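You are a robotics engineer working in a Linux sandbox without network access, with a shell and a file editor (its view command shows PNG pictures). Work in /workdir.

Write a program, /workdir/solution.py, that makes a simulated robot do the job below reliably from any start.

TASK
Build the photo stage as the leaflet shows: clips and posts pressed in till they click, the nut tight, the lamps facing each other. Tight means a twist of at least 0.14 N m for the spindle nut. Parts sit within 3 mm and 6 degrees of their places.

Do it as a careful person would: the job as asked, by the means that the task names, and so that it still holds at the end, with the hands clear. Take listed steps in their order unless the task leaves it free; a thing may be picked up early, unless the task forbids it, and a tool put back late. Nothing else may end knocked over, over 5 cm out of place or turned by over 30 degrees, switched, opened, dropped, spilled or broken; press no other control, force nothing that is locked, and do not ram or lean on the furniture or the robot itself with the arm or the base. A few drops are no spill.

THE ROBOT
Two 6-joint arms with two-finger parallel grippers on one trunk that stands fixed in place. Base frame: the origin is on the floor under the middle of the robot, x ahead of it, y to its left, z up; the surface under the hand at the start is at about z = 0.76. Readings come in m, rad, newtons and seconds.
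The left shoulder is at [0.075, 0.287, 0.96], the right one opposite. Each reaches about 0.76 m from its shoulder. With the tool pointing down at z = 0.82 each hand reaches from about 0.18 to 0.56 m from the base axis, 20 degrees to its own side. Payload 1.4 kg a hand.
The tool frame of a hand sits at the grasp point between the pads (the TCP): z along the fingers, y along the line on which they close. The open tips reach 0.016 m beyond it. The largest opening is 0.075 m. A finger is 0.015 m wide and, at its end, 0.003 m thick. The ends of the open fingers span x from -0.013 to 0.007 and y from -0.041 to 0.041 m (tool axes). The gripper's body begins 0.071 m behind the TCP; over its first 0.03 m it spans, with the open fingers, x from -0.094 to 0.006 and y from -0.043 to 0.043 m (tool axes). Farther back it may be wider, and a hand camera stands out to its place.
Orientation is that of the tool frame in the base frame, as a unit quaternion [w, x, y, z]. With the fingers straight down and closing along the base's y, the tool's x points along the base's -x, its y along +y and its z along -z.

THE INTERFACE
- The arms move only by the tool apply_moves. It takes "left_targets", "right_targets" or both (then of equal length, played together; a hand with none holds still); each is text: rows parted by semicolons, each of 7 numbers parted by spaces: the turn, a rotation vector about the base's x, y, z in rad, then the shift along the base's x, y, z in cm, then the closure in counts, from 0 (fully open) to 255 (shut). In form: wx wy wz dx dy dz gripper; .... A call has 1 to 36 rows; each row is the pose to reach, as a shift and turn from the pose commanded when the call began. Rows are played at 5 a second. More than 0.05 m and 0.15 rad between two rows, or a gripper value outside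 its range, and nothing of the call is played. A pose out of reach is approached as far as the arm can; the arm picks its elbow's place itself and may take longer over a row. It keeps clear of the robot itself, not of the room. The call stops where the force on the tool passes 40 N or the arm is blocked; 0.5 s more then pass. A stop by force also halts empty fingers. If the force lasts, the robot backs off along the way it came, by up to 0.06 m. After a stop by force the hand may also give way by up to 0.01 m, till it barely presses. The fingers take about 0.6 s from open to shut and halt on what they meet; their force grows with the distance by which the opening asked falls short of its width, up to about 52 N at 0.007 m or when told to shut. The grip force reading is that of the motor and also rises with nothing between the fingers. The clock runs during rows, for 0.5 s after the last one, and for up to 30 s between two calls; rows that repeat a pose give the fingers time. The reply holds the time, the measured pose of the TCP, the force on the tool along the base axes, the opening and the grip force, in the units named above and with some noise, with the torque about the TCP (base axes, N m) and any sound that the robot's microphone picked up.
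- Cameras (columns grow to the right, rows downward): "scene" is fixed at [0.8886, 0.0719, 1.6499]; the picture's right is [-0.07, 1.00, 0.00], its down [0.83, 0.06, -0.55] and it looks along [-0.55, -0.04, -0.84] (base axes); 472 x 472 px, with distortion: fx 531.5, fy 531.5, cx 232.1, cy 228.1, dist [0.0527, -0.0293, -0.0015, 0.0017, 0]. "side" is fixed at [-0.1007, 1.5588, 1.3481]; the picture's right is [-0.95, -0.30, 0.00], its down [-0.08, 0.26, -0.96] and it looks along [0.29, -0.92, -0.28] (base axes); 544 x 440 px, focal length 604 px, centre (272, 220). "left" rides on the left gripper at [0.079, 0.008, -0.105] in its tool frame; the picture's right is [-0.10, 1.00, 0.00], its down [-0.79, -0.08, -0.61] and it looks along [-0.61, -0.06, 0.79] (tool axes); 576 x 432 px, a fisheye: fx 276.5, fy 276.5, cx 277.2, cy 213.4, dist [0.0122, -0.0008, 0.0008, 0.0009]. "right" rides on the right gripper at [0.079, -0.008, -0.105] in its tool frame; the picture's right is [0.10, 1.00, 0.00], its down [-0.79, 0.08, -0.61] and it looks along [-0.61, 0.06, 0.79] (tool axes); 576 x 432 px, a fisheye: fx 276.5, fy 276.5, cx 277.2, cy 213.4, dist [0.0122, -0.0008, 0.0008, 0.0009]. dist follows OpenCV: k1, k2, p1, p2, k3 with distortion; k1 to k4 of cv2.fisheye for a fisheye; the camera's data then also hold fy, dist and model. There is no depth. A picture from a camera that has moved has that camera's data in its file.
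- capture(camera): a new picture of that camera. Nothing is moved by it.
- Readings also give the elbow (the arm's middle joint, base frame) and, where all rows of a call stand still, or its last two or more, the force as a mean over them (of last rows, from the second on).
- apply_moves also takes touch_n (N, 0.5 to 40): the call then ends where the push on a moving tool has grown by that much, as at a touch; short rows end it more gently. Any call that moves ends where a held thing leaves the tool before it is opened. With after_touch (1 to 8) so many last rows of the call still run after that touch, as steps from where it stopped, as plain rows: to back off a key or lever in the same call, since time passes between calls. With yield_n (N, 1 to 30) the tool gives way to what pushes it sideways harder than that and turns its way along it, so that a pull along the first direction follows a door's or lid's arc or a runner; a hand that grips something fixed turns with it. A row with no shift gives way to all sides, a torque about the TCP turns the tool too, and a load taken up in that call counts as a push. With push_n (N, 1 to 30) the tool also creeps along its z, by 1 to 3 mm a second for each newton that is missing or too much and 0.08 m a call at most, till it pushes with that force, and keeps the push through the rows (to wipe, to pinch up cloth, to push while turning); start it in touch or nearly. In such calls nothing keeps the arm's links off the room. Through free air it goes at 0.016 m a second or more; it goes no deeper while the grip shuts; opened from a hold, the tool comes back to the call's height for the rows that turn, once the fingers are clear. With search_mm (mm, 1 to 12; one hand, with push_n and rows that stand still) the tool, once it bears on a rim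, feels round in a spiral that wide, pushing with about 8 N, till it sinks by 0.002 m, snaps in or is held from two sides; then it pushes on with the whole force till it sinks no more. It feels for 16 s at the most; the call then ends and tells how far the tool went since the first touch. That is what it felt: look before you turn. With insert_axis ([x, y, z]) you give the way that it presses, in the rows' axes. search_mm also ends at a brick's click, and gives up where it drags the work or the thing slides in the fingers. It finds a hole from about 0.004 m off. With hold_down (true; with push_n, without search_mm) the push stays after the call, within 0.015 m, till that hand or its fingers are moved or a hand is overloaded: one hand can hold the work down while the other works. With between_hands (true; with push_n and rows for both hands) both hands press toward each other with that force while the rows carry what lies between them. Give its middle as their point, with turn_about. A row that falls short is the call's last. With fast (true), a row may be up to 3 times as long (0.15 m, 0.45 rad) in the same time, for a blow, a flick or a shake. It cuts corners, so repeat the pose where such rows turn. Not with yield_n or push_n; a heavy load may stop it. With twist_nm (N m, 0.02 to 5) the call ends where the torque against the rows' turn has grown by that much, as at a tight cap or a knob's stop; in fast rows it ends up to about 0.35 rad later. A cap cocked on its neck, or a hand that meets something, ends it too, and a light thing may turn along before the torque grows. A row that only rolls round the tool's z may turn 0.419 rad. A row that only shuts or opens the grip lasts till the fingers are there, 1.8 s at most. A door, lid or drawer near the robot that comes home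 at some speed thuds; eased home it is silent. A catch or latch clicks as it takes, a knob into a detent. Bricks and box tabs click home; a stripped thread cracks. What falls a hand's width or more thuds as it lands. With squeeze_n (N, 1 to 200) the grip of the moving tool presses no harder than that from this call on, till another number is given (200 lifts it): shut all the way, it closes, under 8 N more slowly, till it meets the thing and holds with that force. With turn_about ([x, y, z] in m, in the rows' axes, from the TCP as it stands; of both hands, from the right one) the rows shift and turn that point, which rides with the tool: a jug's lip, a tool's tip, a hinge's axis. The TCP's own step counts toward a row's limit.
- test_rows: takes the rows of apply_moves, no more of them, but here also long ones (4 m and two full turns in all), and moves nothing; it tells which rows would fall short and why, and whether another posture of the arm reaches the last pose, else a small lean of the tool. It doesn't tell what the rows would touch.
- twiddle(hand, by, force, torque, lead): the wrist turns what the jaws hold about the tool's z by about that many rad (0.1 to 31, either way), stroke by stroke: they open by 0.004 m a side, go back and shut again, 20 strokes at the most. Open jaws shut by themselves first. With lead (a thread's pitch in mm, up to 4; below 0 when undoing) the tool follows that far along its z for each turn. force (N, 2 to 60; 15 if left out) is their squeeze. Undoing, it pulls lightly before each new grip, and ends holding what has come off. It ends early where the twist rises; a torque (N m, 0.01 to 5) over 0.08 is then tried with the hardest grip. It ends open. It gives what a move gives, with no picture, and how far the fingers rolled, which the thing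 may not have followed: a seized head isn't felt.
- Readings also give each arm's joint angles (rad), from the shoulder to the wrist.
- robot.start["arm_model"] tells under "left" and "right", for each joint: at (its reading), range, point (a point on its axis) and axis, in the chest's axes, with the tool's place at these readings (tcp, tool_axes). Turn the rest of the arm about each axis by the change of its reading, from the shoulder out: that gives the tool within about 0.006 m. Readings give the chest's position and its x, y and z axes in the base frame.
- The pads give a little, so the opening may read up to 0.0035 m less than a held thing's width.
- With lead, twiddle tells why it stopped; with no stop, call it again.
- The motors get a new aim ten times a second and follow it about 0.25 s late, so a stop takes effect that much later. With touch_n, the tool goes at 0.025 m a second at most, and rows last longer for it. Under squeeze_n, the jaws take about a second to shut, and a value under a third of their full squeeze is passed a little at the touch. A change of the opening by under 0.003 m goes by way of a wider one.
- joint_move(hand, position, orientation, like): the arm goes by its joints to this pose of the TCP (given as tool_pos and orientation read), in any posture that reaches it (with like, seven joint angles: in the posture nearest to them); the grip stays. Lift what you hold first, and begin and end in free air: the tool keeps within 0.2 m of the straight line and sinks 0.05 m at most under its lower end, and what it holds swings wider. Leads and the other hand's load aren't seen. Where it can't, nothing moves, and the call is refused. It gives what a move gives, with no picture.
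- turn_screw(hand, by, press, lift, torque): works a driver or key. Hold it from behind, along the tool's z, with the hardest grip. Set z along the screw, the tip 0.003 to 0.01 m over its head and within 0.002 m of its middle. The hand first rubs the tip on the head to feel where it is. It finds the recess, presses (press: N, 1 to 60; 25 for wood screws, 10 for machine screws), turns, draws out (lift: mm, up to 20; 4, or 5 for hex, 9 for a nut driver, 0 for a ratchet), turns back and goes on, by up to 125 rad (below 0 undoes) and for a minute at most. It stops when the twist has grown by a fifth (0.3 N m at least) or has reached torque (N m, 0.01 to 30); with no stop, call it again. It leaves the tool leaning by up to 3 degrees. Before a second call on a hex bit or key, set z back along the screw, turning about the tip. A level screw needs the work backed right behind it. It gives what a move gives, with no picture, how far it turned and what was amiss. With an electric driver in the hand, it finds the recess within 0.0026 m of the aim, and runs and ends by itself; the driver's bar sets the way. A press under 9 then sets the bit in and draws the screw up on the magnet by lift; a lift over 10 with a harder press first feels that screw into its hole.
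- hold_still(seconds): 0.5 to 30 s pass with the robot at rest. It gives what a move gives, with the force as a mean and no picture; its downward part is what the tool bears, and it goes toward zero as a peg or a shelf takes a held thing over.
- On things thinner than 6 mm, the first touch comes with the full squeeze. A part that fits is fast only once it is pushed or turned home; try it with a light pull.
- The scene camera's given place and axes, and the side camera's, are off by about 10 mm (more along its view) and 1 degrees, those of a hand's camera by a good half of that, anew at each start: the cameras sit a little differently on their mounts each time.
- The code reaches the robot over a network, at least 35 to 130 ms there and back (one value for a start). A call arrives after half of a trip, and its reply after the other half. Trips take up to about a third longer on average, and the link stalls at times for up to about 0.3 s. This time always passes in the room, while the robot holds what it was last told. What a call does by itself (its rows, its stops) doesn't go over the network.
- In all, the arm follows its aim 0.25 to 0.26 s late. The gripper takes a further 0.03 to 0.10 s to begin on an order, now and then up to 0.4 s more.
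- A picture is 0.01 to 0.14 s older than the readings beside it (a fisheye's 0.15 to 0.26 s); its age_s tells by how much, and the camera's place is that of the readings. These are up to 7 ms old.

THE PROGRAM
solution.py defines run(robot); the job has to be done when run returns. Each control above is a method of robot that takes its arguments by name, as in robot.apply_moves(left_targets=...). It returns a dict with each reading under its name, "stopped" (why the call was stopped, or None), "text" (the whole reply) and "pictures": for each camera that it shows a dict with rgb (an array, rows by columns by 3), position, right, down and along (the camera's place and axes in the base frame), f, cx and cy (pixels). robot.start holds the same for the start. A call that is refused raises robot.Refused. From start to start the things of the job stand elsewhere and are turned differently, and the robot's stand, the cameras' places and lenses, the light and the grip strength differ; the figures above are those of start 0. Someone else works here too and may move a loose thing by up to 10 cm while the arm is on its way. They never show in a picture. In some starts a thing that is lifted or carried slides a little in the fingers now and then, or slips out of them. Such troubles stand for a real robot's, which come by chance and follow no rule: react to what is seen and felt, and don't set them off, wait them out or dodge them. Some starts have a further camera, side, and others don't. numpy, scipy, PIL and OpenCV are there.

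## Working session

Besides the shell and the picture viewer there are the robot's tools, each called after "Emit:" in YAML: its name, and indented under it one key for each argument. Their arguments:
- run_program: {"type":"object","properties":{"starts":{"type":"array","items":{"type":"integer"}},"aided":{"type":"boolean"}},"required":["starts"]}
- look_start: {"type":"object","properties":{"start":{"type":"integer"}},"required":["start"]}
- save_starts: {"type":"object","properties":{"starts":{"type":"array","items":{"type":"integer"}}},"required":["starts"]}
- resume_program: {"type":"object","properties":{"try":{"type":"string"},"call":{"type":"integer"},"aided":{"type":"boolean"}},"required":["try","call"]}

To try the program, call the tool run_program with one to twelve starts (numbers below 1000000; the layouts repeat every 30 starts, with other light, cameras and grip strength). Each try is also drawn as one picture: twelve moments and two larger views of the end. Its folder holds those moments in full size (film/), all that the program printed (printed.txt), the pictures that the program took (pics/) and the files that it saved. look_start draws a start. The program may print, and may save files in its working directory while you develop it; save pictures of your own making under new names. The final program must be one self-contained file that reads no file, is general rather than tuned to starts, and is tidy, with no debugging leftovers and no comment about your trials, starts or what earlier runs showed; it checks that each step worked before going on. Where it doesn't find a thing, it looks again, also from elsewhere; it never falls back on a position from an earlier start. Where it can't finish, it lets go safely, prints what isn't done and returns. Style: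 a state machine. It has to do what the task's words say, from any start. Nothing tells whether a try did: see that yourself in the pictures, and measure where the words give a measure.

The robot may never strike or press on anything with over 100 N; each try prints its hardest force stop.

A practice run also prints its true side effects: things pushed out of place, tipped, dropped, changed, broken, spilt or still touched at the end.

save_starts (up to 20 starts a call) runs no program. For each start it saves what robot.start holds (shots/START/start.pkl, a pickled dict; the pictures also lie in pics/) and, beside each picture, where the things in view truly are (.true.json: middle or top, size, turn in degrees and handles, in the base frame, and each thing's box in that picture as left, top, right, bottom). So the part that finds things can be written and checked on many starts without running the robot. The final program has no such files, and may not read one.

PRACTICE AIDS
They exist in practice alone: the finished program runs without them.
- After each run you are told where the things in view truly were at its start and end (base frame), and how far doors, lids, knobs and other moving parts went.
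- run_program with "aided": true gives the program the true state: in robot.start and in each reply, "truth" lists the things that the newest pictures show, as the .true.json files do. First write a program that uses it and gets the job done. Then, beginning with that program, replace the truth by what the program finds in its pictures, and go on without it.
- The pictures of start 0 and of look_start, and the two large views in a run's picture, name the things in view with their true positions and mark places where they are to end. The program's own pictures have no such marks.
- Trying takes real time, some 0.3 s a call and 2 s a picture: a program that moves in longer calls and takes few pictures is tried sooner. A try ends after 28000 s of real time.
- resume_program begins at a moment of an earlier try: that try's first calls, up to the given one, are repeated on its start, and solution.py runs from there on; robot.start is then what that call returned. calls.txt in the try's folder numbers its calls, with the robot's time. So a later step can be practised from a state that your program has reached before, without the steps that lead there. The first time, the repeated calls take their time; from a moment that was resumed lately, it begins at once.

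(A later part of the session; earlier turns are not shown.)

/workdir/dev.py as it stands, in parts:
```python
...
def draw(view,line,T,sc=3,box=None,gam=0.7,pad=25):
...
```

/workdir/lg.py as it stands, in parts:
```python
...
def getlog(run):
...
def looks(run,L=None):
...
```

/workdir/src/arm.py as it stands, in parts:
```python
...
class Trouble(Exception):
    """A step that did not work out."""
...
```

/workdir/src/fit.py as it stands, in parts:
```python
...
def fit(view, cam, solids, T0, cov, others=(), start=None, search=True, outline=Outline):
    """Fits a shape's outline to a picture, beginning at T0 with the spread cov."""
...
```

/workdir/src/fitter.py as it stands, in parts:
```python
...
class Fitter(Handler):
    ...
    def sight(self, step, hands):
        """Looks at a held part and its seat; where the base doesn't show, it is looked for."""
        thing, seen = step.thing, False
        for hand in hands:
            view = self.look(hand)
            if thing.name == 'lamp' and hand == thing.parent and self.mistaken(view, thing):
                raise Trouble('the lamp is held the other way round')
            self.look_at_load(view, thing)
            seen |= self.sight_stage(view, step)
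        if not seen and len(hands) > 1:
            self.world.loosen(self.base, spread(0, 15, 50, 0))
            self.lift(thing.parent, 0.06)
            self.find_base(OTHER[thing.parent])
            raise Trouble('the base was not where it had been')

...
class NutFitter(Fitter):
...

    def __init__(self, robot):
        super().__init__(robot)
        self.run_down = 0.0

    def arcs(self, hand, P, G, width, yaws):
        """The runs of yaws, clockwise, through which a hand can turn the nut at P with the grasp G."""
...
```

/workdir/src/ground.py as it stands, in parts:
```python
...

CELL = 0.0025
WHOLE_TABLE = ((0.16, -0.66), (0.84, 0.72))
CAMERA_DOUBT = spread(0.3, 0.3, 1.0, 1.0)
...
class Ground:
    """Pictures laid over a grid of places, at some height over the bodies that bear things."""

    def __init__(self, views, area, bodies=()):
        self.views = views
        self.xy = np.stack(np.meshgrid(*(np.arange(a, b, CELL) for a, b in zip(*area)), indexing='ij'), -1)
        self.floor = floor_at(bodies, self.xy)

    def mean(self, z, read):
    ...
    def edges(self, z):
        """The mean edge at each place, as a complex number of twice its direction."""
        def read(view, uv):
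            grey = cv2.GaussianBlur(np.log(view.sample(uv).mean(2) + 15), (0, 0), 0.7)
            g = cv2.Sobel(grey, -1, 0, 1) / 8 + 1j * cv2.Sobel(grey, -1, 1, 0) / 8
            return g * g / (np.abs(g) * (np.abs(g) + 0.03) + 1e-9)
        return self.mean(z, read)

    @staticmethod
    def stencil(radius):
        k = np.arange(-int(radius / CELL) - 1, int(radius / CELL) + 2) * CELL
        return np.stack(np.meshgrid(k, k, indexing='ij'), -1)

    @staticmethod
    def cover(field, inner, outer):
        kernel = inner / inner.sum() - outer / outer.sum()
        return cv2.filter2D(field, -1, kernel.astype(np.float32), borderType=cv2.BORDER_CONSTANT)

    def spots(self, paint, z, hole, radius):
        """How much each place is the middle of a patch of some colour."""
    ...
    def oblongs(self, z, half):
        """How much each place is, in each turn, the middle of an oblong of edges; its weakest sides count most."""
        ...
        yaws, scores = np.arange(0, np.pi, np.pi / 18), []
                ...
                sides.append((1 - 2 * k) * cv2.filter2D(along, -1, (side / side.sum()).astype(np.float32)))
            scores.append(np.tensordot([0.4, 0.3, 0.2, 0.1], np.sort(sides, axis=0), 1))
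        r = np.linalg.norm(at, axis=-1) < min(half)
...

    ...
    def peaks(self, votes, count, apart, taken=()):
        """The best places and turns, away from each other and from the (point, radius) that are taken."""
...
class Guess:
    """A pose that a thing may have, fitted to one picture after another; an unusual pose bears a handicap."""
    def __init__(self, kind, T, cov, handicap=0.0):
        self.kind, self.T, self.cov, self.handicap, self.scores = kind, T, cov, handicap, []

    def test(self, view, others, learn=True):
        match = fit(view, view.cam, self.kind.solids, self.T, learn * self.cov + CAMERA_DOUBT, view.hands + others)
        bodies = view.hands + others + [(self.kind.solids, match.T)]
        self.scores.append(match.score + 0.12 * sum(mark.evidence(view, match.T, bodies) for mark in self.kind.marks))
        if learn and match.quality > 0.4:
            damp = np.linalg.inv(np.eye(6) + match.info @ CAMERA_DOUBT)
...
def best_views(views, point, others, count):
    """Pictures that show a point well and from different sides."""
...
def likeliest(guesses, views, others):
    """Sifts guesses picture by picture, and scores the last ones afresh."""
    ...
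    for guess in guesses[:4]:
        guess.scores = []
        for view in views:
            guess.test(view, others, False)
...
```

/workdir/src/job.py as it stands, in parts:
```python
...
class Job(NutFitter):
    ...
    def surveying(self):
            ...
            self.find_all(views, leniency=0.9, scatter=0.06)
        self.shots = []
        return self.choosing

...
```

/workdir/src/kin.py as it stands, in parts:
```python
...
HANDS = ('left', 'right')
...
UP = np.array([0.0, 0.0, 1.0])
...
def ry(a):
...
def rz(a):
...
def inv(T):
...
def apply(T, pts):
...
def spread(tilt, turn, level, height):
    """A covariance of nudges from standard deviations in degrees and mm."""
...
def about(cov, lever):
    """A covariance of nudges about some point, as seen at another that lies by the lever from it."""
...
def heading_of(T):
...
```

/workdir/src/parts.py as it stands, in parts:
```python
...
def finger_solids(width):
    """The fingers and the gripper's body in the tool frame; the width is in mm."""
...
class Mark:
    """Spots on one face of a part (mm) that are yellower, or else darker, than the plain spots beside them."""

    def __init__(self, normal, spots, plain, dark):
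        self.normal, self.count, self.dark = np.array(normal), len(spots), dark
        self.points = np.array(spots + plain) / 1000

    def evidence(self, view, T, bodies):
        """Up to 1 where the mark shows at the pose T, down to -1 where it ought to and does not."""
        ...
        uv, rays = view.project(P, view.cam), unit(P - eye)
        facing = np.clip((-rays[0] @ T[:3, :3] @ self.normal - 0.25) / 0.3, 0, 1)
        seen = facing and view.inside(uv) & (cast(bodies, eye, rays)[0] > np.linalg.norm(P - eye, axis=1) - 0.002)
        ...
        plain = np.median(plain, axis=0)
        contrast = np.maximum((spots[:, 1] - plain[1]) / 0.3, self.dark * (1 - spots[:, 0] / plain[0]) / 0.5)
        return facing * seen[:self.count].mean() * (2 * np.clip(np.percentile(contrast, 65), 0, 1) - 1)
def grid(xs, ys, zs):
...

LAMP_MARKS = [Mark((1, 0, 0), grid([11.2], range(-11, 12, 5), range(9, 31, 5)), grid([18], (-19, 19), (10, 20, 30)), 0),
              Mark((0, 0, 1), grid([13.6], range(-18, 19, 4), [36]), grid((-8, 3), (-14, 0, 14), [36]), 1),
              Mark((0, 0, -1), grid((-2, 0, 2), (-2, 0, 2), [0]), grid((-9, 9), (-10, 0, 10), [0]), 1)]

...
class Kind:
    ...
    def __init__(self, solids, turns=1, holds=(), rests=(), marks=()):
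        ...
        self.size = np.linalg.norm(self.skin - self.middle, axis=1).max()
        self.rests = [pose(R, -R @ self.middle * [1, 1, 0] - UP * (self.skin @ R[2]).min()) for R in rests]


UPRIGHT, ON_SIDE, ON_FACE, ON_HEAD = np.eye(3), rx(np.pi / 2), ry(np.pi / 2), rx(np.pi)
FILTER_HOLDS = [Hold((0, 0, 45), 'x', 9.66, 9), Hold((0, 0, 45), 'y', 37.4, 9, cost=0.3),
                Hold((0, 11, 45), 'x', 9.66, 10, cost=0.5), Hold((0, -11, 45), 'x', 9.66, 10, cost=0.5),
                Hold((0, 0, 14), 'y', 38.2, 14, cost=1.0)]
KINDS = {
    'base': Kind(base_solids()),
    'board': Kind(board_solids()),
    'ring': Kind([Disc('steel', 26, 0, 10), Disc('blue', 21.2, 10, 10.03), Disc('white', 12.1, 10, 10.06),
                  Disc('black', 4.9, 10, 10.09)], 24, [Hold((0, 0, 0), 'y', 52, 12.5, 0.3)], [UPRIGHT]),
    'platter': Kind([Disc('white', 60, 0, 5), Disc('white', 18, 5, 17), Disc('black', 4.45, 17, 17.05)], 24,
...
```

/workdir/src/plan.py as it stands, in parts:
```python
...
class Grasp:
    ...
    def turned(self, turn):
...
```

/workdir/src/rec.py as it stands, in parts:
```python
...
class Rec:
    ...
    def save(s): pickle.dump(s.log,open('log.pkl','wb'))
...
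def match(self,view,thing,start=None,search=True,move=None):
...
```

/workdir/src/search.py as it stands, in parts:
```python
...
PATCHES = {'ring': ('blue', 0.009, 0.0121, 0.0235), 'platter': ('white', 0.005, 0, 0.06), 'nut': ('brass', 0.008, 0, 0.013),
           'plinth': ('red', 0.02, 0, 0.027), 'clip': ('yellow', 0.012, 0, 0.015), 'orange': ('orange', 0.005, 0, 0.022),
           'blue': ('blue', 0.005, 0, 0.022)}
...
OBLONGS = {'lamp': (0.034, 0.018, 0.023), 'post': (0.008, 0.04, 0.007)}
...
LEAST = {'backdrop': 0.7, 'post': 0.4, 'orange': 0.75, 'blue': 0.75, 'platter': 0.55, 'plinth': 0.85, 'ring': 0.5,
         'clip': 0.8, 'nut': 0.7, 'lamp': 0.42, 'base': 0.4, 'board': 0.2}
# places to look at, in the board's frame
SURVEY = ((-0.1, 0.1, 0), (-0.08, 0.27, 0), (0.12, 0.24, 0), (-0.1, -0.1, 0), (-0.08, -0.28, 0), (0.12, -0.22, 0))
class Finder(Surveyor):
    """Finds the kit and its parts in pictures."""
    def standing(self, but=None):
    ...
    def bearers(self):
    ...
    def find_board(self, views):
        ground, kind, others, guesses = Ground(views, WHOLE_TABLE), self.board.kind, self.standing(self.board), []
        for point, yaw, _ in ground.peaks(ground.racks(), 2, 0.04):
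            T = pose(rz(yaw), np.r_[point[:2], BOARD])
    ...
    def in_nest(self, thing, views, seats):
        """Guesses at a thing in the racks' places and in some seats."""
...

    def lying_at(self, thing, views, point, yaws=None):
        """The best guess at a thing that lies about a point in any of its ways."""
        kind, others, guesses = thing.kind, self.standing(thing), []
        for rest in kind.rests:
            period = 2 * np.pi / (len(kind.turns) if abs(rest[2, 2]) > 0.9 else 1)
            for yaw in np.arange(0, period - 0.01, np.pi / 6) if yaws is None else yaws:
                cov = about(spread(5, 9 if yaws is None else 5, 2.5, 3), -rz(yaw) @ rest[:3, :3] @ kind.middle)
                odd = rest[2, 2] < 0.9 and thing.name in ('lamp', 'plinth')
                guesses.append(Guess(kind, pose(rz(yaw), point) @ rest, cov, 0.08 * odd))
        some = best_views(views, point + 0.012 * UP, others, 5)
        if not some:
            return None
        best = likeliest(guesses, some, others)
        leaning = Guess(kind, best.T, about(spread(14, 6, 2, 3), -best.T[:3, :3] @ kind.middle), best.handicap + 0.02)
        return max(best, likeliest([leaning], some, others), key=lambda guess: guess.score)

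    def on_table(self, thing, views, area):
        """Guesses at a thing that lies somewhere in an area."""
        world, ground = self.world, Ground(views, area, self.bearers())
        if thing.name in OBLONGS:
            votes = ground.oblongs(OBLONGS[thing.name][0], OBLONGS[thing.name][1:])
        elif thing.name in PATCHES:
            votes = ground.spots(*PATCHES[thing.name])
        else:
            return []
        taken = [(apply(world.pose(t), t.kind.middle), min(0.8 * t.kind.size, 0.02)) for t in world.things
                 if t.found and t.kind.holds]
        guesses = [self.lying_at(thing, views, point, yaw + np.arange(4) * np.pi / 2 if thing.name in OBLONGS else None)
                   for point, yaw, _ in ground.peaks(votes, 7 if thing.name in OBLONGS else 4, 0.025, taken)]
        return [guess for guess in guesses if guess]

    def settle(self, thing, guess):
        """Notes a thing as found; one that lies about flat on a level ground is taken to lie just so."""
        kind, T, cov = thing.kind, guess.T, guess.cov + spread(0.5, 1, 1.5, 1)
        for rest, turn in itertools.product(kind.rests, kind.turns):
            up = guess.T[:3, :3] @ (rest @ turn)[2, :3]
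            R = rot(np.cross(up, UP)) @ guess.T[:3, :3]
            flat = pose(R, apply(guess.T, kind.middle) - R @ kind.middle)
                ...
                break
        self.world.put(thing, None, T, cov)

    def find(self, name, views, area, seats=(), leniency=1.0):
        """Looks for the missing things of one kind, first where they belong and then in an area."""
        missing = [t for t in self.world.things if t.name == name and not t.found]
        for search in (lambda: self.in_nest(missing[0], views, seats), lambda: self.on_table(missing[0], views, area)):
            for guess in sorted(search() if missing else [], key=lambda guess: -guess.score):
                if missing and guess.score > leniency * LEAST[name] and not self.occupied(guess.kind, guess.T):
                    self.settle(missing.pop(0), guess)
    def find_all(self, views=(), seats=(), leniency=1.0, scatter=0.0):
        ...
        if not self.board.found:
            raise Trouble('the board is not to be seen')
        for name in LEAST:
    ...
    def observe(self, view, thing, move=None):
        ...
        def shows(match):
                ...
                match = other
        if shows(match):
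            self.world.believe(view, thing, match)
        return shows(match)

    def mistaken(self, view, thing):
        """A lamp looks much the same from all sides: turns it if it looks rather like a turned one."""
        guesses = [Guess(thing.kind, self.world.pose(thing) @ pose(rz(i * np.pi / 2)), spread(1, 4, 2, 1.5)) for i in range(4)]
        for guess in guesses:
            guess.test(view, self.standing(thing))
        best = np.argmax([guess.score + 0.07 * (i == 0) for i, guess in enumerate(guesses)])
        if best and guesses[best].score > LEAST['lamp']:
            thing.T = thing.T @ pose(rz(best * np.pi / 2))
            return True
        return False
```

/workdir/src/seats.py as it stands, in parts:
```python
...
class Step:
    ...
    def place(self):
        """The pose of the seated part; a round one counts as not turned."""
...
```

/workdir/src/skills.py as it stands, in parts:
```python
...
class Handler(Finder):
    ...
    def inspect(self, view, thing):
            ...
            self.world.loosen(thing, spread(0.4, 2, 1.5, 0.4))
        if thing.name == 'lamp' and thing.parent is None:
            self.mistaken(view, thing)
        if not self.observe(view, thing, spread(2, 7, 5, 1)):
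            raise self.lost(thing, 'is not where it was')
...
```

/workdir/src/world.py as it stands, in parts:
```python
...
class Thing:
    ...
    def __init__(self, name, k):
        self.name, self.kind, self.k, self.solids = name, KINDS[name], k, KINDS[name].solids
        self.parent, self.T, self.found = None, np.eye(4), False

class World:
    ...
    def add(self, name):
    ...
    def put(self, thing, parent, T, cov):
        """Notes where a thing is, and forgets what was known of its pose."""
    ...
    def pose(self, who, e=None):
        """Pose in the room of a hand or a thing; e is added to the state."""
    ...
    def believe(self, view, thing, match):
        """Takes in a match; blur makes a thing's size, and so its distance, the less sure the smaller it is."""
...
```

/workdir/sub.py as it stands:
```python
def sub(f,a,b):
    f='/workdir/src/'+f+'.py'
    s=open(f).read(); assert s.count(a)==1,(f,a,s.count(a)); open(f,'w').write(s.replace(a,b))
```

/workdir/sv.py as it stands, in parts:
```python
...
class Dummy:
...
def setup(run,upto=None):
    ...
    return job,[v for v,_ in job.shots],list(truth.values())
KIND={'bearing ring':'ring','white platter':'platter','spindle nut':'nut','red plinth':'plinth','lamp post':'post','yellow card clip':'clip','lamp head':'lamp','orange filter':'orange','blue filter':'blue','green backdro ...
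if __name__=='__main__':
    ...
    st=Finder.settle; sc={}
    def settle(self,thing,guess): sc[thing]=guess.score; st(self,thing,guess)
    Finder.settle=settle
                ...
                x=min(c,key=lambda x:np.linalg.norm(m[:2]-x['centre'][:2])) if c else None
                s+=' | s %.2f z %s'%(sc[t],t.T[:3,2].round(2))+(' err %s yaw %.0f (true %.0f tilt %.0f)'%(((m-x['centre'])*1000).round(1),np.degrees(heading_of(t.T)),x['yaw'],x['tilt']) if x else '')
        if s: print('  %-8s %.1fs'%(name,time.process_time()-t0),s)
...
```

View /workdir/v/cr.png

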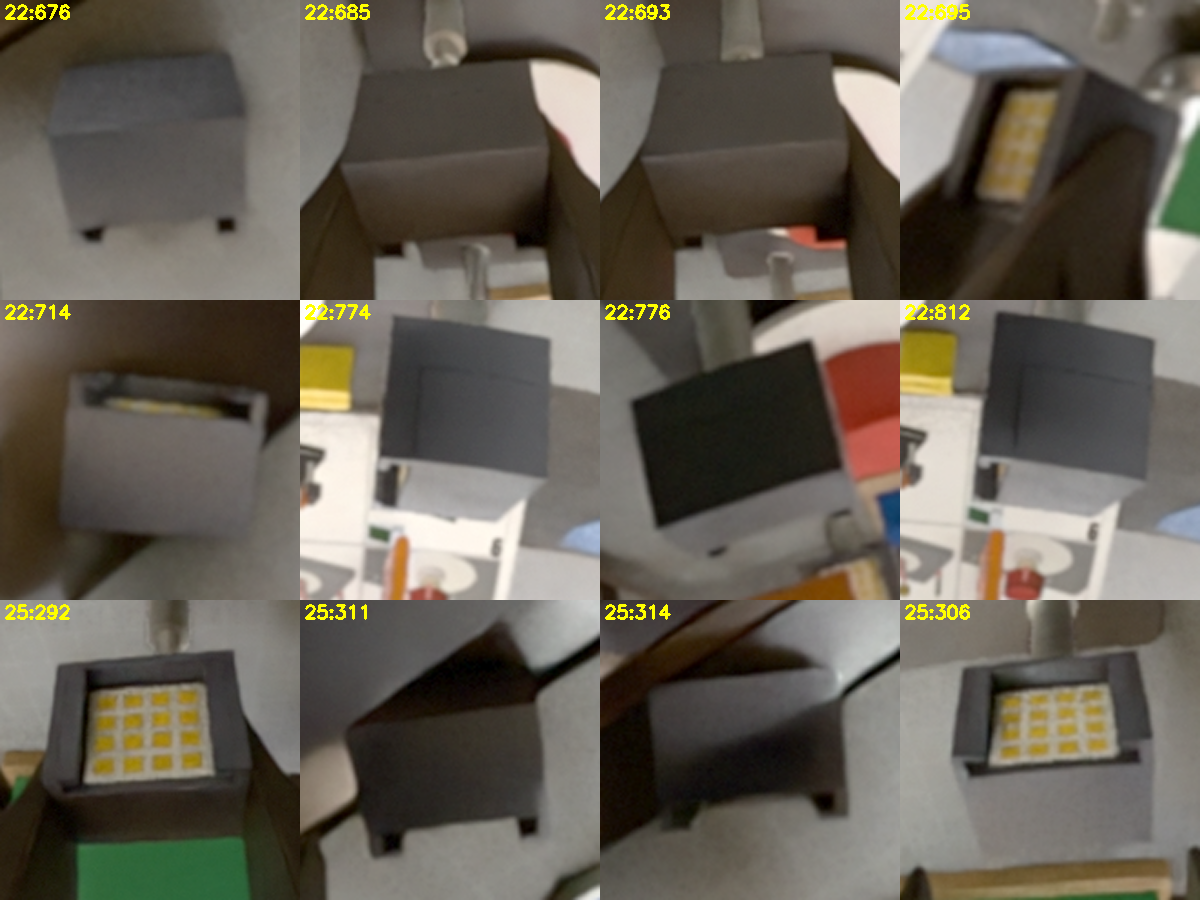

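```bash
cd /workdir; cat > /tmp/e.py <<'E'
from sub import sub
sub('parts','''    """Spots on one face of a part (mm) that are yellower, or else darker, than the plain spots beside them."""

    def __init__(self, normal, spots, plain, dark):
        self.normal, self.count, self.dark = np.array(normal), len(spots), dark
''','''    """Spots on one face of a part (mm) that differ from plain spots beside them: by being yellower,
    and for a recess also in brightness."""

    def __init__(self, normal, spots, plain, recess):
        self.normal, self.count, self.recess = np.array(normal), len(spots), recess
''')
sub('parts',"@ self.normal - 0.25) / 0.3, 0, 1)","@ self.normal - 0.3) / 0.3, 0, 1)")
sub('parts',"self.dark * (1 - spots[:, 0] / plain[0]) / 0.5)","self.recess * np.abs(np.log(spots[:, 0] / plain[0])) / 0.55)")
sub('parts',"(19, 19)" if 0 else "(10, 20, 30)), 0),","(10, 20, 30)), False),")
sub('parts',"grid([13.6], range(-18, 19, 4), [36]), grid((-8, 3), (-14, 0, 14), [36]), 1),","grid([13.6], (-18.5, -17, -15.5, -8, 0, 8, 15.5, 17, 18.5), [36]),\n                   grid((-2, 6), (-16, 0, 16), [36]), True),")
sub('parts',"grid((-9, 9), (-10, 0, 10), [0]), 1)]","grid((-9, 9), (-10, 0, 10), [0]), True)]")
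s=open('/workdir/src/search.py').read()
a=s.index('    def mistaken(')
s=s[:a]+'''    def mistaken(self, view, thing):
        """A lamp is much like a cube: sums up, picture by picture, which way round it looks, and turns it so."""
        kind, T, others = thing.kind, self.world.pose(thing), self.standing(thing)
        scores = np.zeros(len(FLIPS))
        for i, flip in enumerate(FLIPS):
            if thing.parent in HANDS:
                possible = abs((thing.T @ flip)[1, 1]) > 0.7 == self.arms[thing.parent].width > 0.041
                possible = (abs((thing.T @ flip)[1, 1]) > 0.7) == (self.arms[thing.parent].width > 0.041)
            else:
                possible = thing.parent is None or flip[2, 2] > 0.9
            if possible:
                guess = Guess(kind, T @ flip, about(spread(2, 4, 2, 2), -(T @ flip)[:3, :3] @ kind.middle))
                guess.test(view, others)
                scores[i] = guess.score
        if scores.max() > LEAST['lamp']:
            thing.votes = 0.8 * thing.votes + scores - scores[0]
        if np.max(thing.votes) < 0.13:
            return False
        flip = FLIPS[np.argmax(thing.votes)]
        thing.T, thing.votes = thing.T @ flip, 0.0
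        if thing.parent in HANDS:
            self.grasp = self.grasp.turned(inv(flip))
        return True
'''
s=s.replace("                possible = abs((thing.T @ flip)[1, 1]) > 0.7 == self.arms[thing.parent].width > 0.041\n","")
a=s.index('    def lying_at('); b=s.index('    def settle(')
s=s[:a]+'''    def lying_at(self, thing, views, point, yaws=None):
        """The best guess at a thing that lies about a point: in its usual ways, else in any."""
        kind, others, best = thing.kind, self.standing(thing), []
        some = best_views(views, point + 0.012 * UP, others, 5)
        usual = 1 if thing.name in ('lamp', 'plinth') else len(kind.rests)
        for rests, handicap in ((kind.rests[:usual], 0.0), (kind.rests[usual:], 0.07)):
            if some and rests and not any(guess.score > SURE * LEAST[thing.name] for guess in best):
                guesses = []
                for rest in rests:
                    period = 2 * np.pi / (len(kind.turns) if abs(rest[2, 2]) > 0.9 else 1)
                    for yaw in np.arange(0, period - 0.01, np.pi / 6) if yaws is None else yaws:
                        cov = about(spread(5, 9 if yaws is None else 6, 2.5, 3), -rz(yaw) @ rest[:3, :3] @ kind.middle)
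                        guesses.append(Guess(kind, pose(rz(yaw), point) @ rest, cov, handicap))
                flat = likeliest(guesses, some, others)
                cov = about(spread(14, 6, 2, 3), -flat.T[:3, :3] @ kind.middle)
                best += [flat, likeliest([Guess(kind, flat.T, cov, handicap + 0.02)], some, others)]
        return max(best, key=lambda guess: guess.score, default=None)

    def on_table(self, thing, views, area, wanted):
        """Guesses at a thing that lies somewhere in an area, until so many are sure."""
        world, ground, guesses = self.world, Ground(views, area, self.bearers()), []
        if thing.name in OBLONGS:
            votes = ground.oblongs(OBLONGS[thing.name][0], OBLONGS[thing.name][1:])
        elif thing.name in PATCHES:
            votes = ground.spots(*PATCHES[thing.name])
        else:
            return []
        taken = [(apply(world.pose(t), t.kind.middle), min(0.8 * t.kind.size, 0.02)) for t in world.things
                 if t.found and t.kind.holds]
        for point, yaw, _ in ground.peaks(votes, 7 if thing.name in OBLONGS else 4, 0.025, taken):
            sure = [apply(guess.T, guess.kind.middle) for guess in guesses if guess.score > SURE * LEAST[thing.name]]
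            if len(sure) < wanted and all(np.linalg.norm(point[:2] - other[:2]) > 0.02 for other in sure):
                guess = self.lying_at(thing, views, point, yaw + np.arange(4) * np.pi / 2 if thing.name in OBLONGS else None)
                guesses += [guess] if guess else []
        return guesses

'''+s[b:]
open('/workdir/src/search.py','w').write(s)
sub('search',"""        for search in (lambda: self.in_nest(missing[0], views, seats), lambda: self.on_table(missing[0], views, area)):
""","""        for search in (lambda: self.in_nest(missing[0], views, seats),
                       lambda: self.on_table(missing[0], views, area, len(missing))):
""")
sub('search',"""# places to look at""","""# by how much more a guess has to score for the search to end
SURE = 1.25
# the turns that take a lamp's middle and axes to themselves, no turn first
FLIPS = [pose(R, KINDS['lamp'].middle - R @ KINDS['lamp'].middle)
         for R in sorted(Rotation.create_group('O').as_matrix().round(), key=np.trace, reverse=True)]
# places to look at""")
sub('search',"        self.world.put(thing, None, T, cov)\n","        self.world.put(thing, None, T, cov)\n        thing.votes = 0.0\n")
sub('world',"self.parent, self.T, self.found = None, np.eye(4), False","self.parent, self.T, self.found, self.votes = None, np.eye(4), False, 0.0")
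sub('survey',"        self.shots = []\n","        self.shots, self.grasp = [], None\n")
sub('skills','''    def __init__(self, robot):
        super().__init__(robot)
        self.grasp = None

''','')
# ground
sub('ground','''CELL = 0.0025
''','')
sub('ground','''    def __init__(self, views, area, bodies=()):
        self.views = views
        self.xy = np.stack(np.meshgrid(*(np.arange(a, b, CELL) for a, b in zip(*area)), indexing='ij'), -1)
''','''    def __init__(self, views, area, bodies=(), cell=0.0025):
        self.views, self.cell = views, cell
        self.xy = np.stack(np.meshgrid(*(np.arange(a, b, cell) for a, b in zip(*area)), indexing='ij'), -1)
''')
sub('ground','''    @staticmethod
    def stencil(radius):
        k = np.arange(-int(radius / CELL) - 1, int(radius / CELL) + 2) * CELL
''','''    def stencil(self, radius):
        k = np.arange(-int(radius / self.cell) - 1, int(radius / self.cell) + 2) * self.cell
''')
sub('ground',"scores.append(np.tensordot([0.4, 0.3, 0.2, 0.1], np.sort(sides, axis=0), 1))","scores.append(np.sort(np.dstack(sides)) @ np.float32([0.4, 0.3, 0.2, 0.1]))")
sub('search',"""        ground, kind, others, guesses = Ground(views, WHOLE_TABLE), self.board.kind, self.standing(self.board), []
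""","""        ground, kind = Ground(views, WHOLE_TABLE, cell=0.005), self.board.kind
        others, guesses = self.standing(self.board), []
""")
E
./py /tmp/e.py; sed -i 's/^FL=.*/FL=FLIPS/' lm.py; ./py lm.py 011_start22 011_start25 011_start1 011_start17 011_start18| awk '{d=$12-$13; print $0, d}' | cut -c1-130 | grep '<<<' ; ./py sv.py 011_start22 011_start24 011_start25 011_start1 011_start17 011_start18 | grep -E 'start|board|lamp|clip|MISS|maxrss'
```

```text
start22 695 r left d 0.25 s 0.64 0.59 0.0 0.0 | id 0.73 0.77(x[-1  0  0] z[0 0 1]) 0.77(x[-1  0  0] z[ 0  0 -1]) <<< 0
start22 769 r 9 d 0.17 s 0.52 0.0 0.39 0.0 | id 0.57 0.66(x[ 0  0 -1] z[-1  0  0]) 0.66(x[ 0  0 -1] z[1 0 0]) <<< 0
start22 774 r 9 d 0.16 s 0.62 0.0 0.07 0.0 | id 0.64 0.68(x[ 0  0 -1] z[1 0 0]) 0.67(x[ 0  0 -1] z[-1  0  0]) <<< 0
start22 812 r 9 d 0.16 s 0.62 0.0 0.0 0.0 | id 0.62 0.71(x[ 0  0 -1] z[1 0 0]) 0.69(x[ 0  0 -1] z[-1  0  0]) <<< 0
start22 829 r 9 d 0.16 s 0.60 0.0 0.0 0.0 | id 0.59 0.65(x[ 0  0 -1] z[-1  0  0]) 0.63(x[ 0  0 -1] z[1 0 0]) <<< 0
start25 314 l None d 0.20 s 0.58 0.0 1.0 0.0 | id 0.65 0.72(x[-1  0  0] z[ 0  0 -1]) 0.71(x[1 0 0] z[ 0  0 -1]) <<< 0
start25 332 r left d 0.20 s 0.50 0.0 0.0 0.0 | id 0.56 0.56(x[1 0 0] z[ 0  0 -1]) 0.49(x[0 1 0] z[ 0  0 -1]) <<< 0
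start25 395 l 8 d 0.21 s 0.59 0.0 0.0 0.0 | id 0.59 0.61(x[ 0  0 -1] z[1 0 0]) 0.60(x[ 0  0 -1] z[-1  0  0]) <<< 0
start25 440 l 9 d 0.21 s 0.48 0.0 -0.06 0.0 | id 0.51 0.51(x[ 0  0 -1] z[1 0 0]) 0.50(x[1 0 0] z[ 0  0 -1]) <<< 0
start1 764 l 9 d 0.18 s 0.68 0.0 0.11 0.0 | id 0.70 0.70(x[ 0  0 -1] z[1 0 0]) 0.70(x[ 0  0 -1] z[-1  0  0]) <<< 0
start1 809 l 8 d 0.19 s 0.49 0.0 0.02 0.0 | id 0.59 0.60(x[ 0  0 -1] z[-1  0  0]) 0.60(x[ 0  0 -1] z[1 0 0]) <<< 0
start17 808 r left d 0.29 s 0.62 0.0 0.0 0.0 | id 0.60 0.61(x[1 0 0] z[ 0  0 -1]) 0.53(x[ 0  0 -1] z[1 0 0]) <<< 0
start18 738 r left d 0.24 s 0.58 0.0 0.0 0.0 | id 0.60 0.71(x[-1  0  0] z[ 0  0 -1]) 0.68(x[-1  0  0] z[0 0 1]) <<< 0
start18 777 l right d 0.26 s 0.65 0.1 0.0 0.0 | id 0.67 0.72(x[-1  0  0] z[0 0 1]) 0.71(x[-1  0  0] z[ 0  0 -1]) <<< 0
start18 806 r 8 d 0.18 s 0.56 0.0 0.45 0.0 | id 0.62 0.65(x[ 0  0 -1] z[1 0 0]) 0.65(x[ 0  0 -1] z[-1  0  0]) <<< 0
start18 813 r 8 d 0.19 s 0.60 0.0 0.47 0.0 | id 0.66 0.70(x[ 0  0 -1] z[1 0 0]) 0.69(x[ 0  0 -1] z[-1  0  0]) <<< 0
start18 845 r 8 d 0.18 s 0.59 0.0 0.0 0.0 | id 0.59 0.62(x[ 0  0 -1] z[1 0 0]) 0.62(x[ 0  0 -1] z[-1  0  0]) <<< 0
start18 881 r 9 d 0.22 s 0.59 0.0 0.02 0.0 | id 0.60 0.62(x[ 0 -1  0] z[-1  0  0]) 0.61(x[ 0 -1  0] z[1 0 0]) <<< 0
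011_start22 20 review 7.9
board 7.3 [0.479  0.0689 0.7658] 2.5
  clip     9.6s  | s 1.08 z [-0.07  0.01  1.  ] err [ 7.7 27.9  3. ] yaw 93 (true 91 tilt 0) | s 1.01 z [-0. -0.  1.] err [-1.8 26.8  0. ] yaw -14 (true 163 tilt 0)
  lamp     7.5s  | s 0.71 z [ 0.   -0.11  0.99] err [13.3 16.5 -1.8] yaw -134 (true -137 tilt 7) | s 0.62 z [ 0. -0.  1.] err [ 2.8 13.5 -0. ] yaw -22 (true -25 tilt 0)
maxrss 265
011_start24 20 review 10.2
board 7.4 [0.504  0.0429 0.7659] -44.0
  clip     8.6s  | s 1.13 z [-0.  0.  1.] err [5.2 8.  0. ] yaw 2 (true -179 tilt 0) | s 1.05 z [0. 0. 1.] err [6.5 7.9 0. ] yaw 79 (true 80 tilt 0)
  lamp     24.6s  | s 0.75 z [-0.  0.  1.] err [ 4.3  3.7 -0.6] yaw -145 (true -146 tilt 0) | s 0.51 z [0.81 0.58 0.03] err [-1.4  6.6 -1.3] yaw -44 (true -145 tilt 9)
maxrss 310
011_start25 20 review 7.3
board 11.7 [0.3772 0.1999 0.766 ] -0.2
  clip     13.6s  | s 1.15 z [-0.01 -0.02  1.  ] err [-5.8  0.1 -0.1] yaw 90 (true -90 tilt 0) | s 1.01 z [-0. -0.  1.] err [-5.9 -0.8  0. ] yaw -18 (true -20 tilt 0)
  lamp     6.8s  | s 0.80 z [ 0.08 -0.06  1.  ] err [-6.6 -1.1 -1.8] yaw 77 (true 77 tilt 16) | s 0.74 z [-0.2  -0.02  0.98] err [-5.7  0.6 -0.4] yaw -29 (true -29 tilt 12)
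maxrss 320
011_start1 20 review 9.2
board 8.3 [0.4313 0.1458 0.7657] -0.6
  clip     10.5s  | s 1.15 z [-0.04  0.01  1.  ] err [-3.9 -5.4  0.8] yaw 90 (true -90 tilt 0) | s 1.04 z [-0.04  0.    1.  ] err [-2.3 -6.  -0.9] yaw 8 (true -172 tilt 0)
  lamp     6.8s  | s 0.76 z [ 0. -0.  1.] err [-3.7 -2.5  0.2] yaw 89 (true 89 tilt 0) | s 0.73 z [-0.17  0.02  0.98] err [-2.5 -3.5 -2.6] yaw 124 (true 124 tilt 10)
maxrss 320
011_start17 24 review 7.9
board 13.3 [0.4206 0.1072 0.7652] 0.9
  clip     19.3s  | s 0.91 z [-0. -0.  1.] err [-10.4  10.2   0. ] yaw 21 (true -163 tilt 0) MISSING
  lamp     7.5s  | s 0.69 z [-0.01  0.02  1.  ] err [-11.2   3.8  -0.5] yaw -161 (true -163 tilt 0) | s 0.67 z [ 0. -0.  1.] err [-13.2   5.6  -0.6] yaw -18 (true -19 tilt 0)
maxrss 320
011_start18 20 review 8.3
board 5.1 [0.4332 0.0588 0.7658] 1.0
  clip     5.8s  | s 1.03 z [ 0.99 -0.17  0.  ] err [ 6.3 11.1  0. ] yaw 80 (true 79 tilt 90) | s 1.03 z [0.99 0.1  0.  ] err [ 7.7 12.2  0. ] yaw 96 (true -85 tilt 90)
  lamp     5.5s  | s 0.75 z [-0.  0.  1.] err [8.4 5.4 0. ] yaw -36 (true -38 tilt 0) | s 0.69 z [0.01 0.   1.  ] err [5.1 4.  0.5] yaw 173 (true 173 tilt 0)
maxrss 346
```

```bash
cd /workdir; cat > d1.py <<'E'
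from sv import *
import sv
job,views,truth=setup('011_start24'); job.find_board(views)
for name in LEAST:
    if name!='lamp': job.find(name,views,WHOLE_TABLE)
print([ (t['centre'],t['yaw'],t['tilt']) for t in truth if 'lamp head' in t['name']])
lk=likeliest; ims=[]
def lik(guesses,some,others):
    b=lk(guesses,some,others); print(len(guesses),'start',apply(guesses[0].T,b.kind.middle),'->',apply(b.T,b.kind.middle),'z',b.T[:3,2].round(2),'yaw %.0f'%np.degrees(heading_of(b.T)),np.round(b.scores,2),'%.2f'%b.score)
    if np.linalg.norm(apply(b.T,b.kind.middle)[:2]-tr)<.03 and len(ims)<20:
        for v in some:
            m=fit(v,v.cam,b.kind.solids,b.T,CAMERA_DOUBT,v.hands+others); ims.append(('%.2f'%b.score,draw(v,m.line,m.T,4,pad=14)))
    return b
tr=[t['centre'][:2] for t in truth if 'lamp head' in t['name'] and t['tilt']>5][0]
sv.likeliest=lik; Finder.lying_at.__globals__['likeliest']=lik
job.find('lamp',views,WHOLE_TABLE); save('d1',ims,5,260,260)
E
./py d1.py
```

```text
[([0.378, 0.157, 0.782], -145.0, 9), ([0.243, -0.131, 0.784], -146.0, 0)]
4 start [ 0.2484 -0.1269  0.7839] -> [ 0.2473 -0.1273  0.785 ] z [-0.    0.01  1.  ] yaw -145 [0.61 0.76 0.75 0.85 0.79] 0.75
1 start [ 0.2472 -0.127   0.7851] -> [ 0.2472 -0.127   0.7851] z [ 0.   -0.01  1.  ] yaw -145 [0.6  0.75 0.74 0.85 0.78] 0.72
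4 start [0.3794 0.1688 0.7798] -> [0.3781 0.1671 0.7775] z [-0.05 -0.06  1.  ] yaw -133 [0.52 0.35 0.64 0.41 0.3 ] 0.44
1 start [0.3778 0.1671 0.7781] -> [0.3778 0.1671 0.7781] z [-0.11 -0.19  0.98] yaw -141 [0.53 0.33 0.63 0.41 0.31] 0.42
20 start [0.3733 0.1687 0.7805] -> [0.3766 0.1636 0.7807] z [0.81 0.58 0.03] yaw -44 [0.48 0.53 0.8  0.58 0.52] 0.51
1 start [0.3769 0.163  0.7813] -> [0.3769 0.163  0.7813] z [0.81 0.58 0.02] yaw -46 [0.44 0.53 0.79 0.58 0.51] 0.48
4 start [ 0.6075 -0.2     0.778 ] -> [ 0.6099 -0.1982  0.7779] z [0.11 0.15 0.98] yaw -45 [0.29 0.37 0.4  0.26 0.2 ] 0.30
1 start [ 0.6163 -0.1986  0.7854] -> [ 0.6163 -0.1986  0.7854] z [0.03 0.37 0.93] yaw -50 [0.46 0.36 0.43 0.4  0.28] 0.37
20 start [ 0.6075 -0.2     0.783 ] -> [ 0.6096 -0.2084  0.7798] z [ 0.06 -0.03 -1.  ] yaw -55 [0.38 0.34 0.3  0.5  0.34] 0.30
1 start [ 0.6086 -0.2119  0.7802] -> [ 0.6086 -0.2119  0.7802] z [ 0.09 -0.04 -0.99] yaw -52 [0.46 0.35 0.33 0.49 0.34] 0.31
4 start [ 0.5886 -0.2326  0.783 ] -> [ 0.5875 -0.233   0.7835] z [-0.14 -0.    0.99] yaw -131 [0.48 0.39 0.5  0.39 0.26] 0.41
1 start [ 0.5891 -0.2342  0.7868] -> [ 0.5891 -0.2342  0.7868] z [-0.27  0.03  0.96] yaw -129 [0.46 0.44 0.51 0.45 0.38] 0.43
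20 start [ 0.5821 -0.2248  0.7816] -> [ 0.5914 -0.2292  0.7831] z [ 0.12 -0.02 -0.99] yaw 49 [0.5  0.34 0.51 0.45 0.34] 0.36
1 start [ 0.5911 -0.2288  0.7856] -> [ 0.5911 -0.2288  0.7856] z [ 0.47 -0.15 -0.87] yaw 52 [0.56 0.16 0.39 0.37 0.23] 0.25
```

View /workdir/v/d1.png

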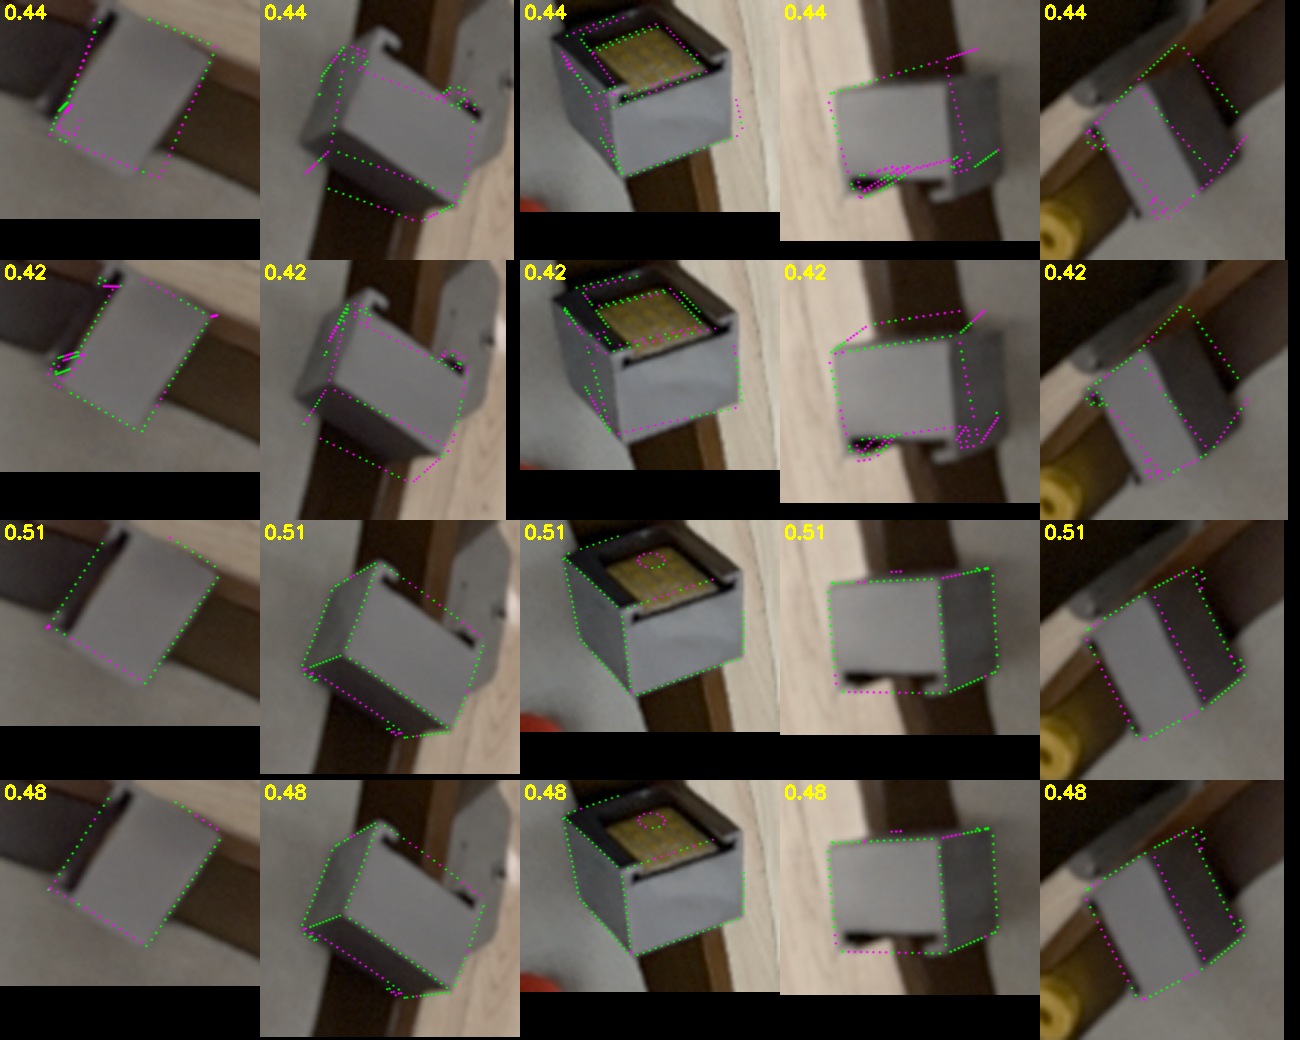

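```bash
cd /workdir; cat > /tmp/e.py <<'E'
from sub import sub
s=open('/workdir/src/search.py').read()
a=s.index('    def mistaken(')
s=s[:a]+'''    def mistaken(self, view, thing):
        """Sums up, picture by picture, which way round a lamp's marks show it; turns it so once that is clear."""
        self.place(view)
        T, others = self.world.pose(thing), self.standing(thing)
        marks = np.array([thing.kind.marking(view, T @ flip, others) for flip in FLIPS])
        thing.votes = 0.8 * thing.votes + marks - marks[0]
        if thing.votes.max() < 1.3:
            return False
        flip = FLIPS[thing.votes.argmax()]
        thing.T, thing.votes = thing.T @ flip, 0.0
        if thing.parent in HANDS:
            self.grasp = self.grasp.turned(inv(flip))
        return True
'''
open('/workdir/src/search.py','w').write(s)
sub('search','''# the turns that take a lamp's middle and axes to themselves, no turn first
FLIPS = [pose(R, KINDS['lamp'].middle - R @ KINDS['lamp'].middle)
         for R in sorted(Rotation.create_group('O').as_matrix().round(), key=np.trace, reverse=True)]
''','''# the turns that leave a lamp's outer box as it is, no turn first
FLIPS = [pose(R, KINDS['lamp'].middle - R @ KINDS['lamp'].middle)
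         for R in (rz(a * np.pi) @ ry(b * np.pi / 2) for a in range(2) for b in range(4))]
''')
sub('search','''        return max(best, key=lambda guess: guess.score, default=None)
''','''        best = max(best, key=lambda guess: guess.score, default=None)
        return self.faces_told(best, others) if best and kind.marks else best

    @staticmethod
    def faces_told(guess, others):
        """A guess at a lamp, turned the way round that its marks show, or else upright."""
        def odd(flip):
            return (guess.T @ flip)[2, 2] < 0.7

        kind, views = guess.kind, [view for view, _ in guess.fits]
        flip = max(FLIPS, key=lambda flip: np.mean([kind.marking(view, T @ flip, others) for view, T in guess.fits])
                   - 0.3 * odd(flip))
        cov = about(spread(2, 2, 1, 1), -(guess.T @ flip)[:3, :3] @ kind.middle)
        return likeliest([Guess(kind, guess.T @ flip, cov, 0.04 * odd(flip))], views, others)
''')
sub('ground','''        bodies = view.hands + others + [(self.kind.solids, match.T)]
        self.scores.append(match.score + 0.12 * sum(mark.evidence(view, match.T, bodies) for mark in self.kind.marks))
''','''        self.scores.append(match.score + 0.12 * self.kind.marking(view, match.T, others))
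        self.fits.append((view, match.T))
''')
sub('ground',"self.kind, self.T, self.cov, self.handicap, self.scores = kind, T, cov, handicap, []","self.kind, self.T, self.cov, self.handicap = kind, T, cov, handicap\n        self.scores, self.fits = [], []")
sub('ground',"        guess.scores = []\n","        guess.scores, guess.fits = [], []\n")
sub('parts',''' - UP * (self.skin @ R[2]).min()) for R in rests]
''',''' - UP * (self.skin @ R[2]).min()) for R in rests]

    def marking(self, view, T, others):
        """How well a picture bears out the marks at the pose T."""
        return sum(mark.evidence(view, T, view.hands + others + [(self.solids, T)]) for mark in self.marks)
''')
sub('search',"""        if shows(match):
            self.world.believe(view, thing, match)
        return shows(match)
""","""        if shows(match):
            self.world.believe(view, thing, match)
            if thing.kind.marks and self.mistaken(view, thing):
                raise Mistaken('the lamp is not the way round that it seemed')
        return shows(match)
""")
sub('skills',"""        if thing.name == 'lamp' and thing.parent is None:
            self.mistaken(view, thing)
""","")
sub('fitter',"""            if thing.name == 'lamp' and hand == thing.parent and self.mistaken(view, thing):
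                raise Trouble('the lamp is held the other way round')
""","")
sub('search',"raise Mistaken(","raise Trouble(")
sub('search',"'lamp': 0.42,","'lamp': 0.48,")
E
./py /tmp/e.py; cat > lm.py <<'E'
from lg import *
K=KINDS['lamp']
for run in sys.argv[1:]:
    L=getlog(run); V={e['n']:e for e in looks(run,L)}; done=set(); votes={}; out=collections.defaultdict(list)
    for m in L:
        if m.get('kind')=='match' and m['thing']=='lamp' and (m['view'],m['index']) not in done and m['view'] in V:
            done.add((m['view'],m['index'])); e=V[m['view']]; v=e['view']; v.cam=m['cam']
            if m['quality']<.5: continue
            v.hands=[(finger_solids(round(e['arms'][h]['width']*1000)),e['tools'][h]) for h in HANDS]
            others=[(KINDS[t[0]].solids,t[4]) for i,t in enumerate(e['things']) if t[1] and i!=m['index']]
            S=np.array([K.marking(v,m['T']@F,others) for F in FLIPS]); i=m['index']
            votes[i]=.8*votes.get(i,0)+S-S[0]
            out[i].append('%d:%.1f/%.1f'%(m['view'],S[1:].max()-S[0],votes[i][1:].max()))
    for i in out: print(run,i,*out[i])
E
./py lm.py 011_start22 011_start25 011_start1 011_start17 011_start18 011_start24; ./py sv.py 011_start22 011_start24 011_start25 011_start1 011_start17 011_start18 | grep -E 'lamp'
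```

```text
011_start22 11 676:-1.2/-1.2 685:-1.5/-2.6 693:-1.5/-3.7 695:0.4/-3.0 711:-1.3/-4.0 769:-0.4/-3.6 774:-0.1/-2.9 776:-0.0/-2.7 812:0.0/-2.2 814:-0.1/-1.8 829:0.0/-1.4
011_start22 10 714:-0.6/-0.6 724:-1.0/-1.7 733:-0.9/-2.2 735:0.0/-2.0 753:-1.0/-2.6 842:-0.6/-2.6 847:-1.0/-3.1 849:0.0/-3.6
011_start25 10 272:-0.0/-0.0 282:-0.2/-0.2 292:-0.3/-0.7 294:0.0/-0.5 306:-1.3/-2.5 368:-0.2/-2.6 374:-0.4/-2.6 376:-0.0/-3.0 395:0.0/-2.5
011_start25 11 311:-1.0/-1.0 314:0.0/-0.8 323:-1.0/-2.2 330:-1.0/-3.0 332:0.0/-3.2 352:-1.0/-3.6 410:-1.0/-3.9 415:-1.0/-4.1 417:0.0/-4.1 440:0.4/-3.2
011_start1 10 643:-1.0/-1.0 653:-0.4/-1.3 661:-0.4/-1.4 663:-0.0/-1.1 677:-1.1/-2.2 735:-1.0/-3.2 743:-0.4/-3.0 745:0.0/-3.8 764:-0.1/-3.1
011_start1 11 683:-1.2/-1.2 692:0.1/-0.8 697:0.2/-0.5 699:0.0/-1.0 719:-1.3/-2.1 780:-1.0/-2.7 787:-1.0/-3.2 789:0.0/-3.0 809:-0.0/-2.4
011_start17 11 708:-0.7/-0.7 717:-0.9/-2.1 724:-1.1/-3.1 726:0.2/-2.6 740:-1.3/-4.0
011_start17 10 744:-0.8/-0.8 754:-1.0/-1.9 763:-1.0/-2.5 765:0.0/-2.2 806:-0.9/-2.7 808:0.0/-2.2
011_start18 11 717:-0.7/-0.7 726:-1.1/-1.8 736:-1.0/-2.4 738:0.0/-1.9 749:-1.1/-2.6 806:-0.4/-2.6 813:-0.5/-2.5 815:-0.0/-2.2 845:0.0/-1.8
011_start18 10 752:-0.2/-0.2 762:-1.3/-1.5 775:-1.3/-2.6 777:0.2/-1.9 792:-1.5/-3.0 857:-1.0/-3.4 866:-1.0/-3.8 868:0.0/-4.3 881:0.4/-3.4
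011_start24 11 224:1.0/1.0 235:1.0/1.8 246:1.3/2.7 256:0.1/2.3 268:0.0/1.3
011_start24 10 377:-1.0/-1.0 401:-0.1/-0.9 421:1.7/1.0 430:1.4/2.2 443:1.5/3.3 475:1.4/4.0 484:0.8/4.1 487:1.5/4.7 496:1.0/4.8 503:1.0/4.8 505:0.7/4.5 539:1.0/4.6 541:0.7/4.4 641:1.0/4.6 643:0.7/4.4 740:1.0/4.5 747:1.0/4.6 763:1.0/4.7 765:0.8/4.5 860:1.0/4.6 862:0.7/4.4 930:1.0/3.0
  lamp     6.5s  | s 0.71 z [ 0.   -0.11  0.99] err [13.  16.8 -1.4] yaw -134 (true -137 tilt 7) | s 0.63 z [ 0. -0.  1.] err [ 2.8 13.5 -0. ] yaw -23 (true -25 tilt 0)
  lamp     8.4s  | s 0.75 z [-0.  0.  1.] err [ 4.4  3.8 -0.6] yaw -145 (true -146 tilt 0) | s 0.74 z [-0.12  0.11  0.99] err [-1.8  6.2 -0.7] yaw -144 (true -145 tilt 9)
  lamp     5.9s  | s 0.80 z [ 0.08 -0.06  1.  ] err [-6.6 -1.  -1.7] yaw 77 (true 77 tilt 16) | s 0.76 z [-0.2  -0.02  0.98] err [-5.7  0.7 -0.4] yaw -29 (true -29 tilt 12)
  lamp     6.8s  | s 0.78 z [ 0. -0.  1.] err [-3.7 -3.4  0.2] yaw 90 (true 89 tilt 0) | s 0.73 z [-0.18  0.01  0.98] err [-2.4 -3.1 -2.2] yaw 124 (true 124 tilt 10)
  lamp     7.6s  | s 0.69 z [-0.    0.01  1.  ] err [-11.2   3.7  -0.3] yaw -162 (true -163 tilt 0) | s 0.66 z [ 0. -0.  1.] err [-13.3   5.6  -0.6] yaw -18 (true -19 tilt 0)
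  lamp     6.4s  | s 0.75 z [-0.  0.  1.] err [8.6 5.1 0. ] yaw -36 (true -38 tilt 0) | s 0.71 z [-0.02  0.    1.  ] err [5.8 3.9 0.3] yaw 174 (true 173 tilt 0)
```

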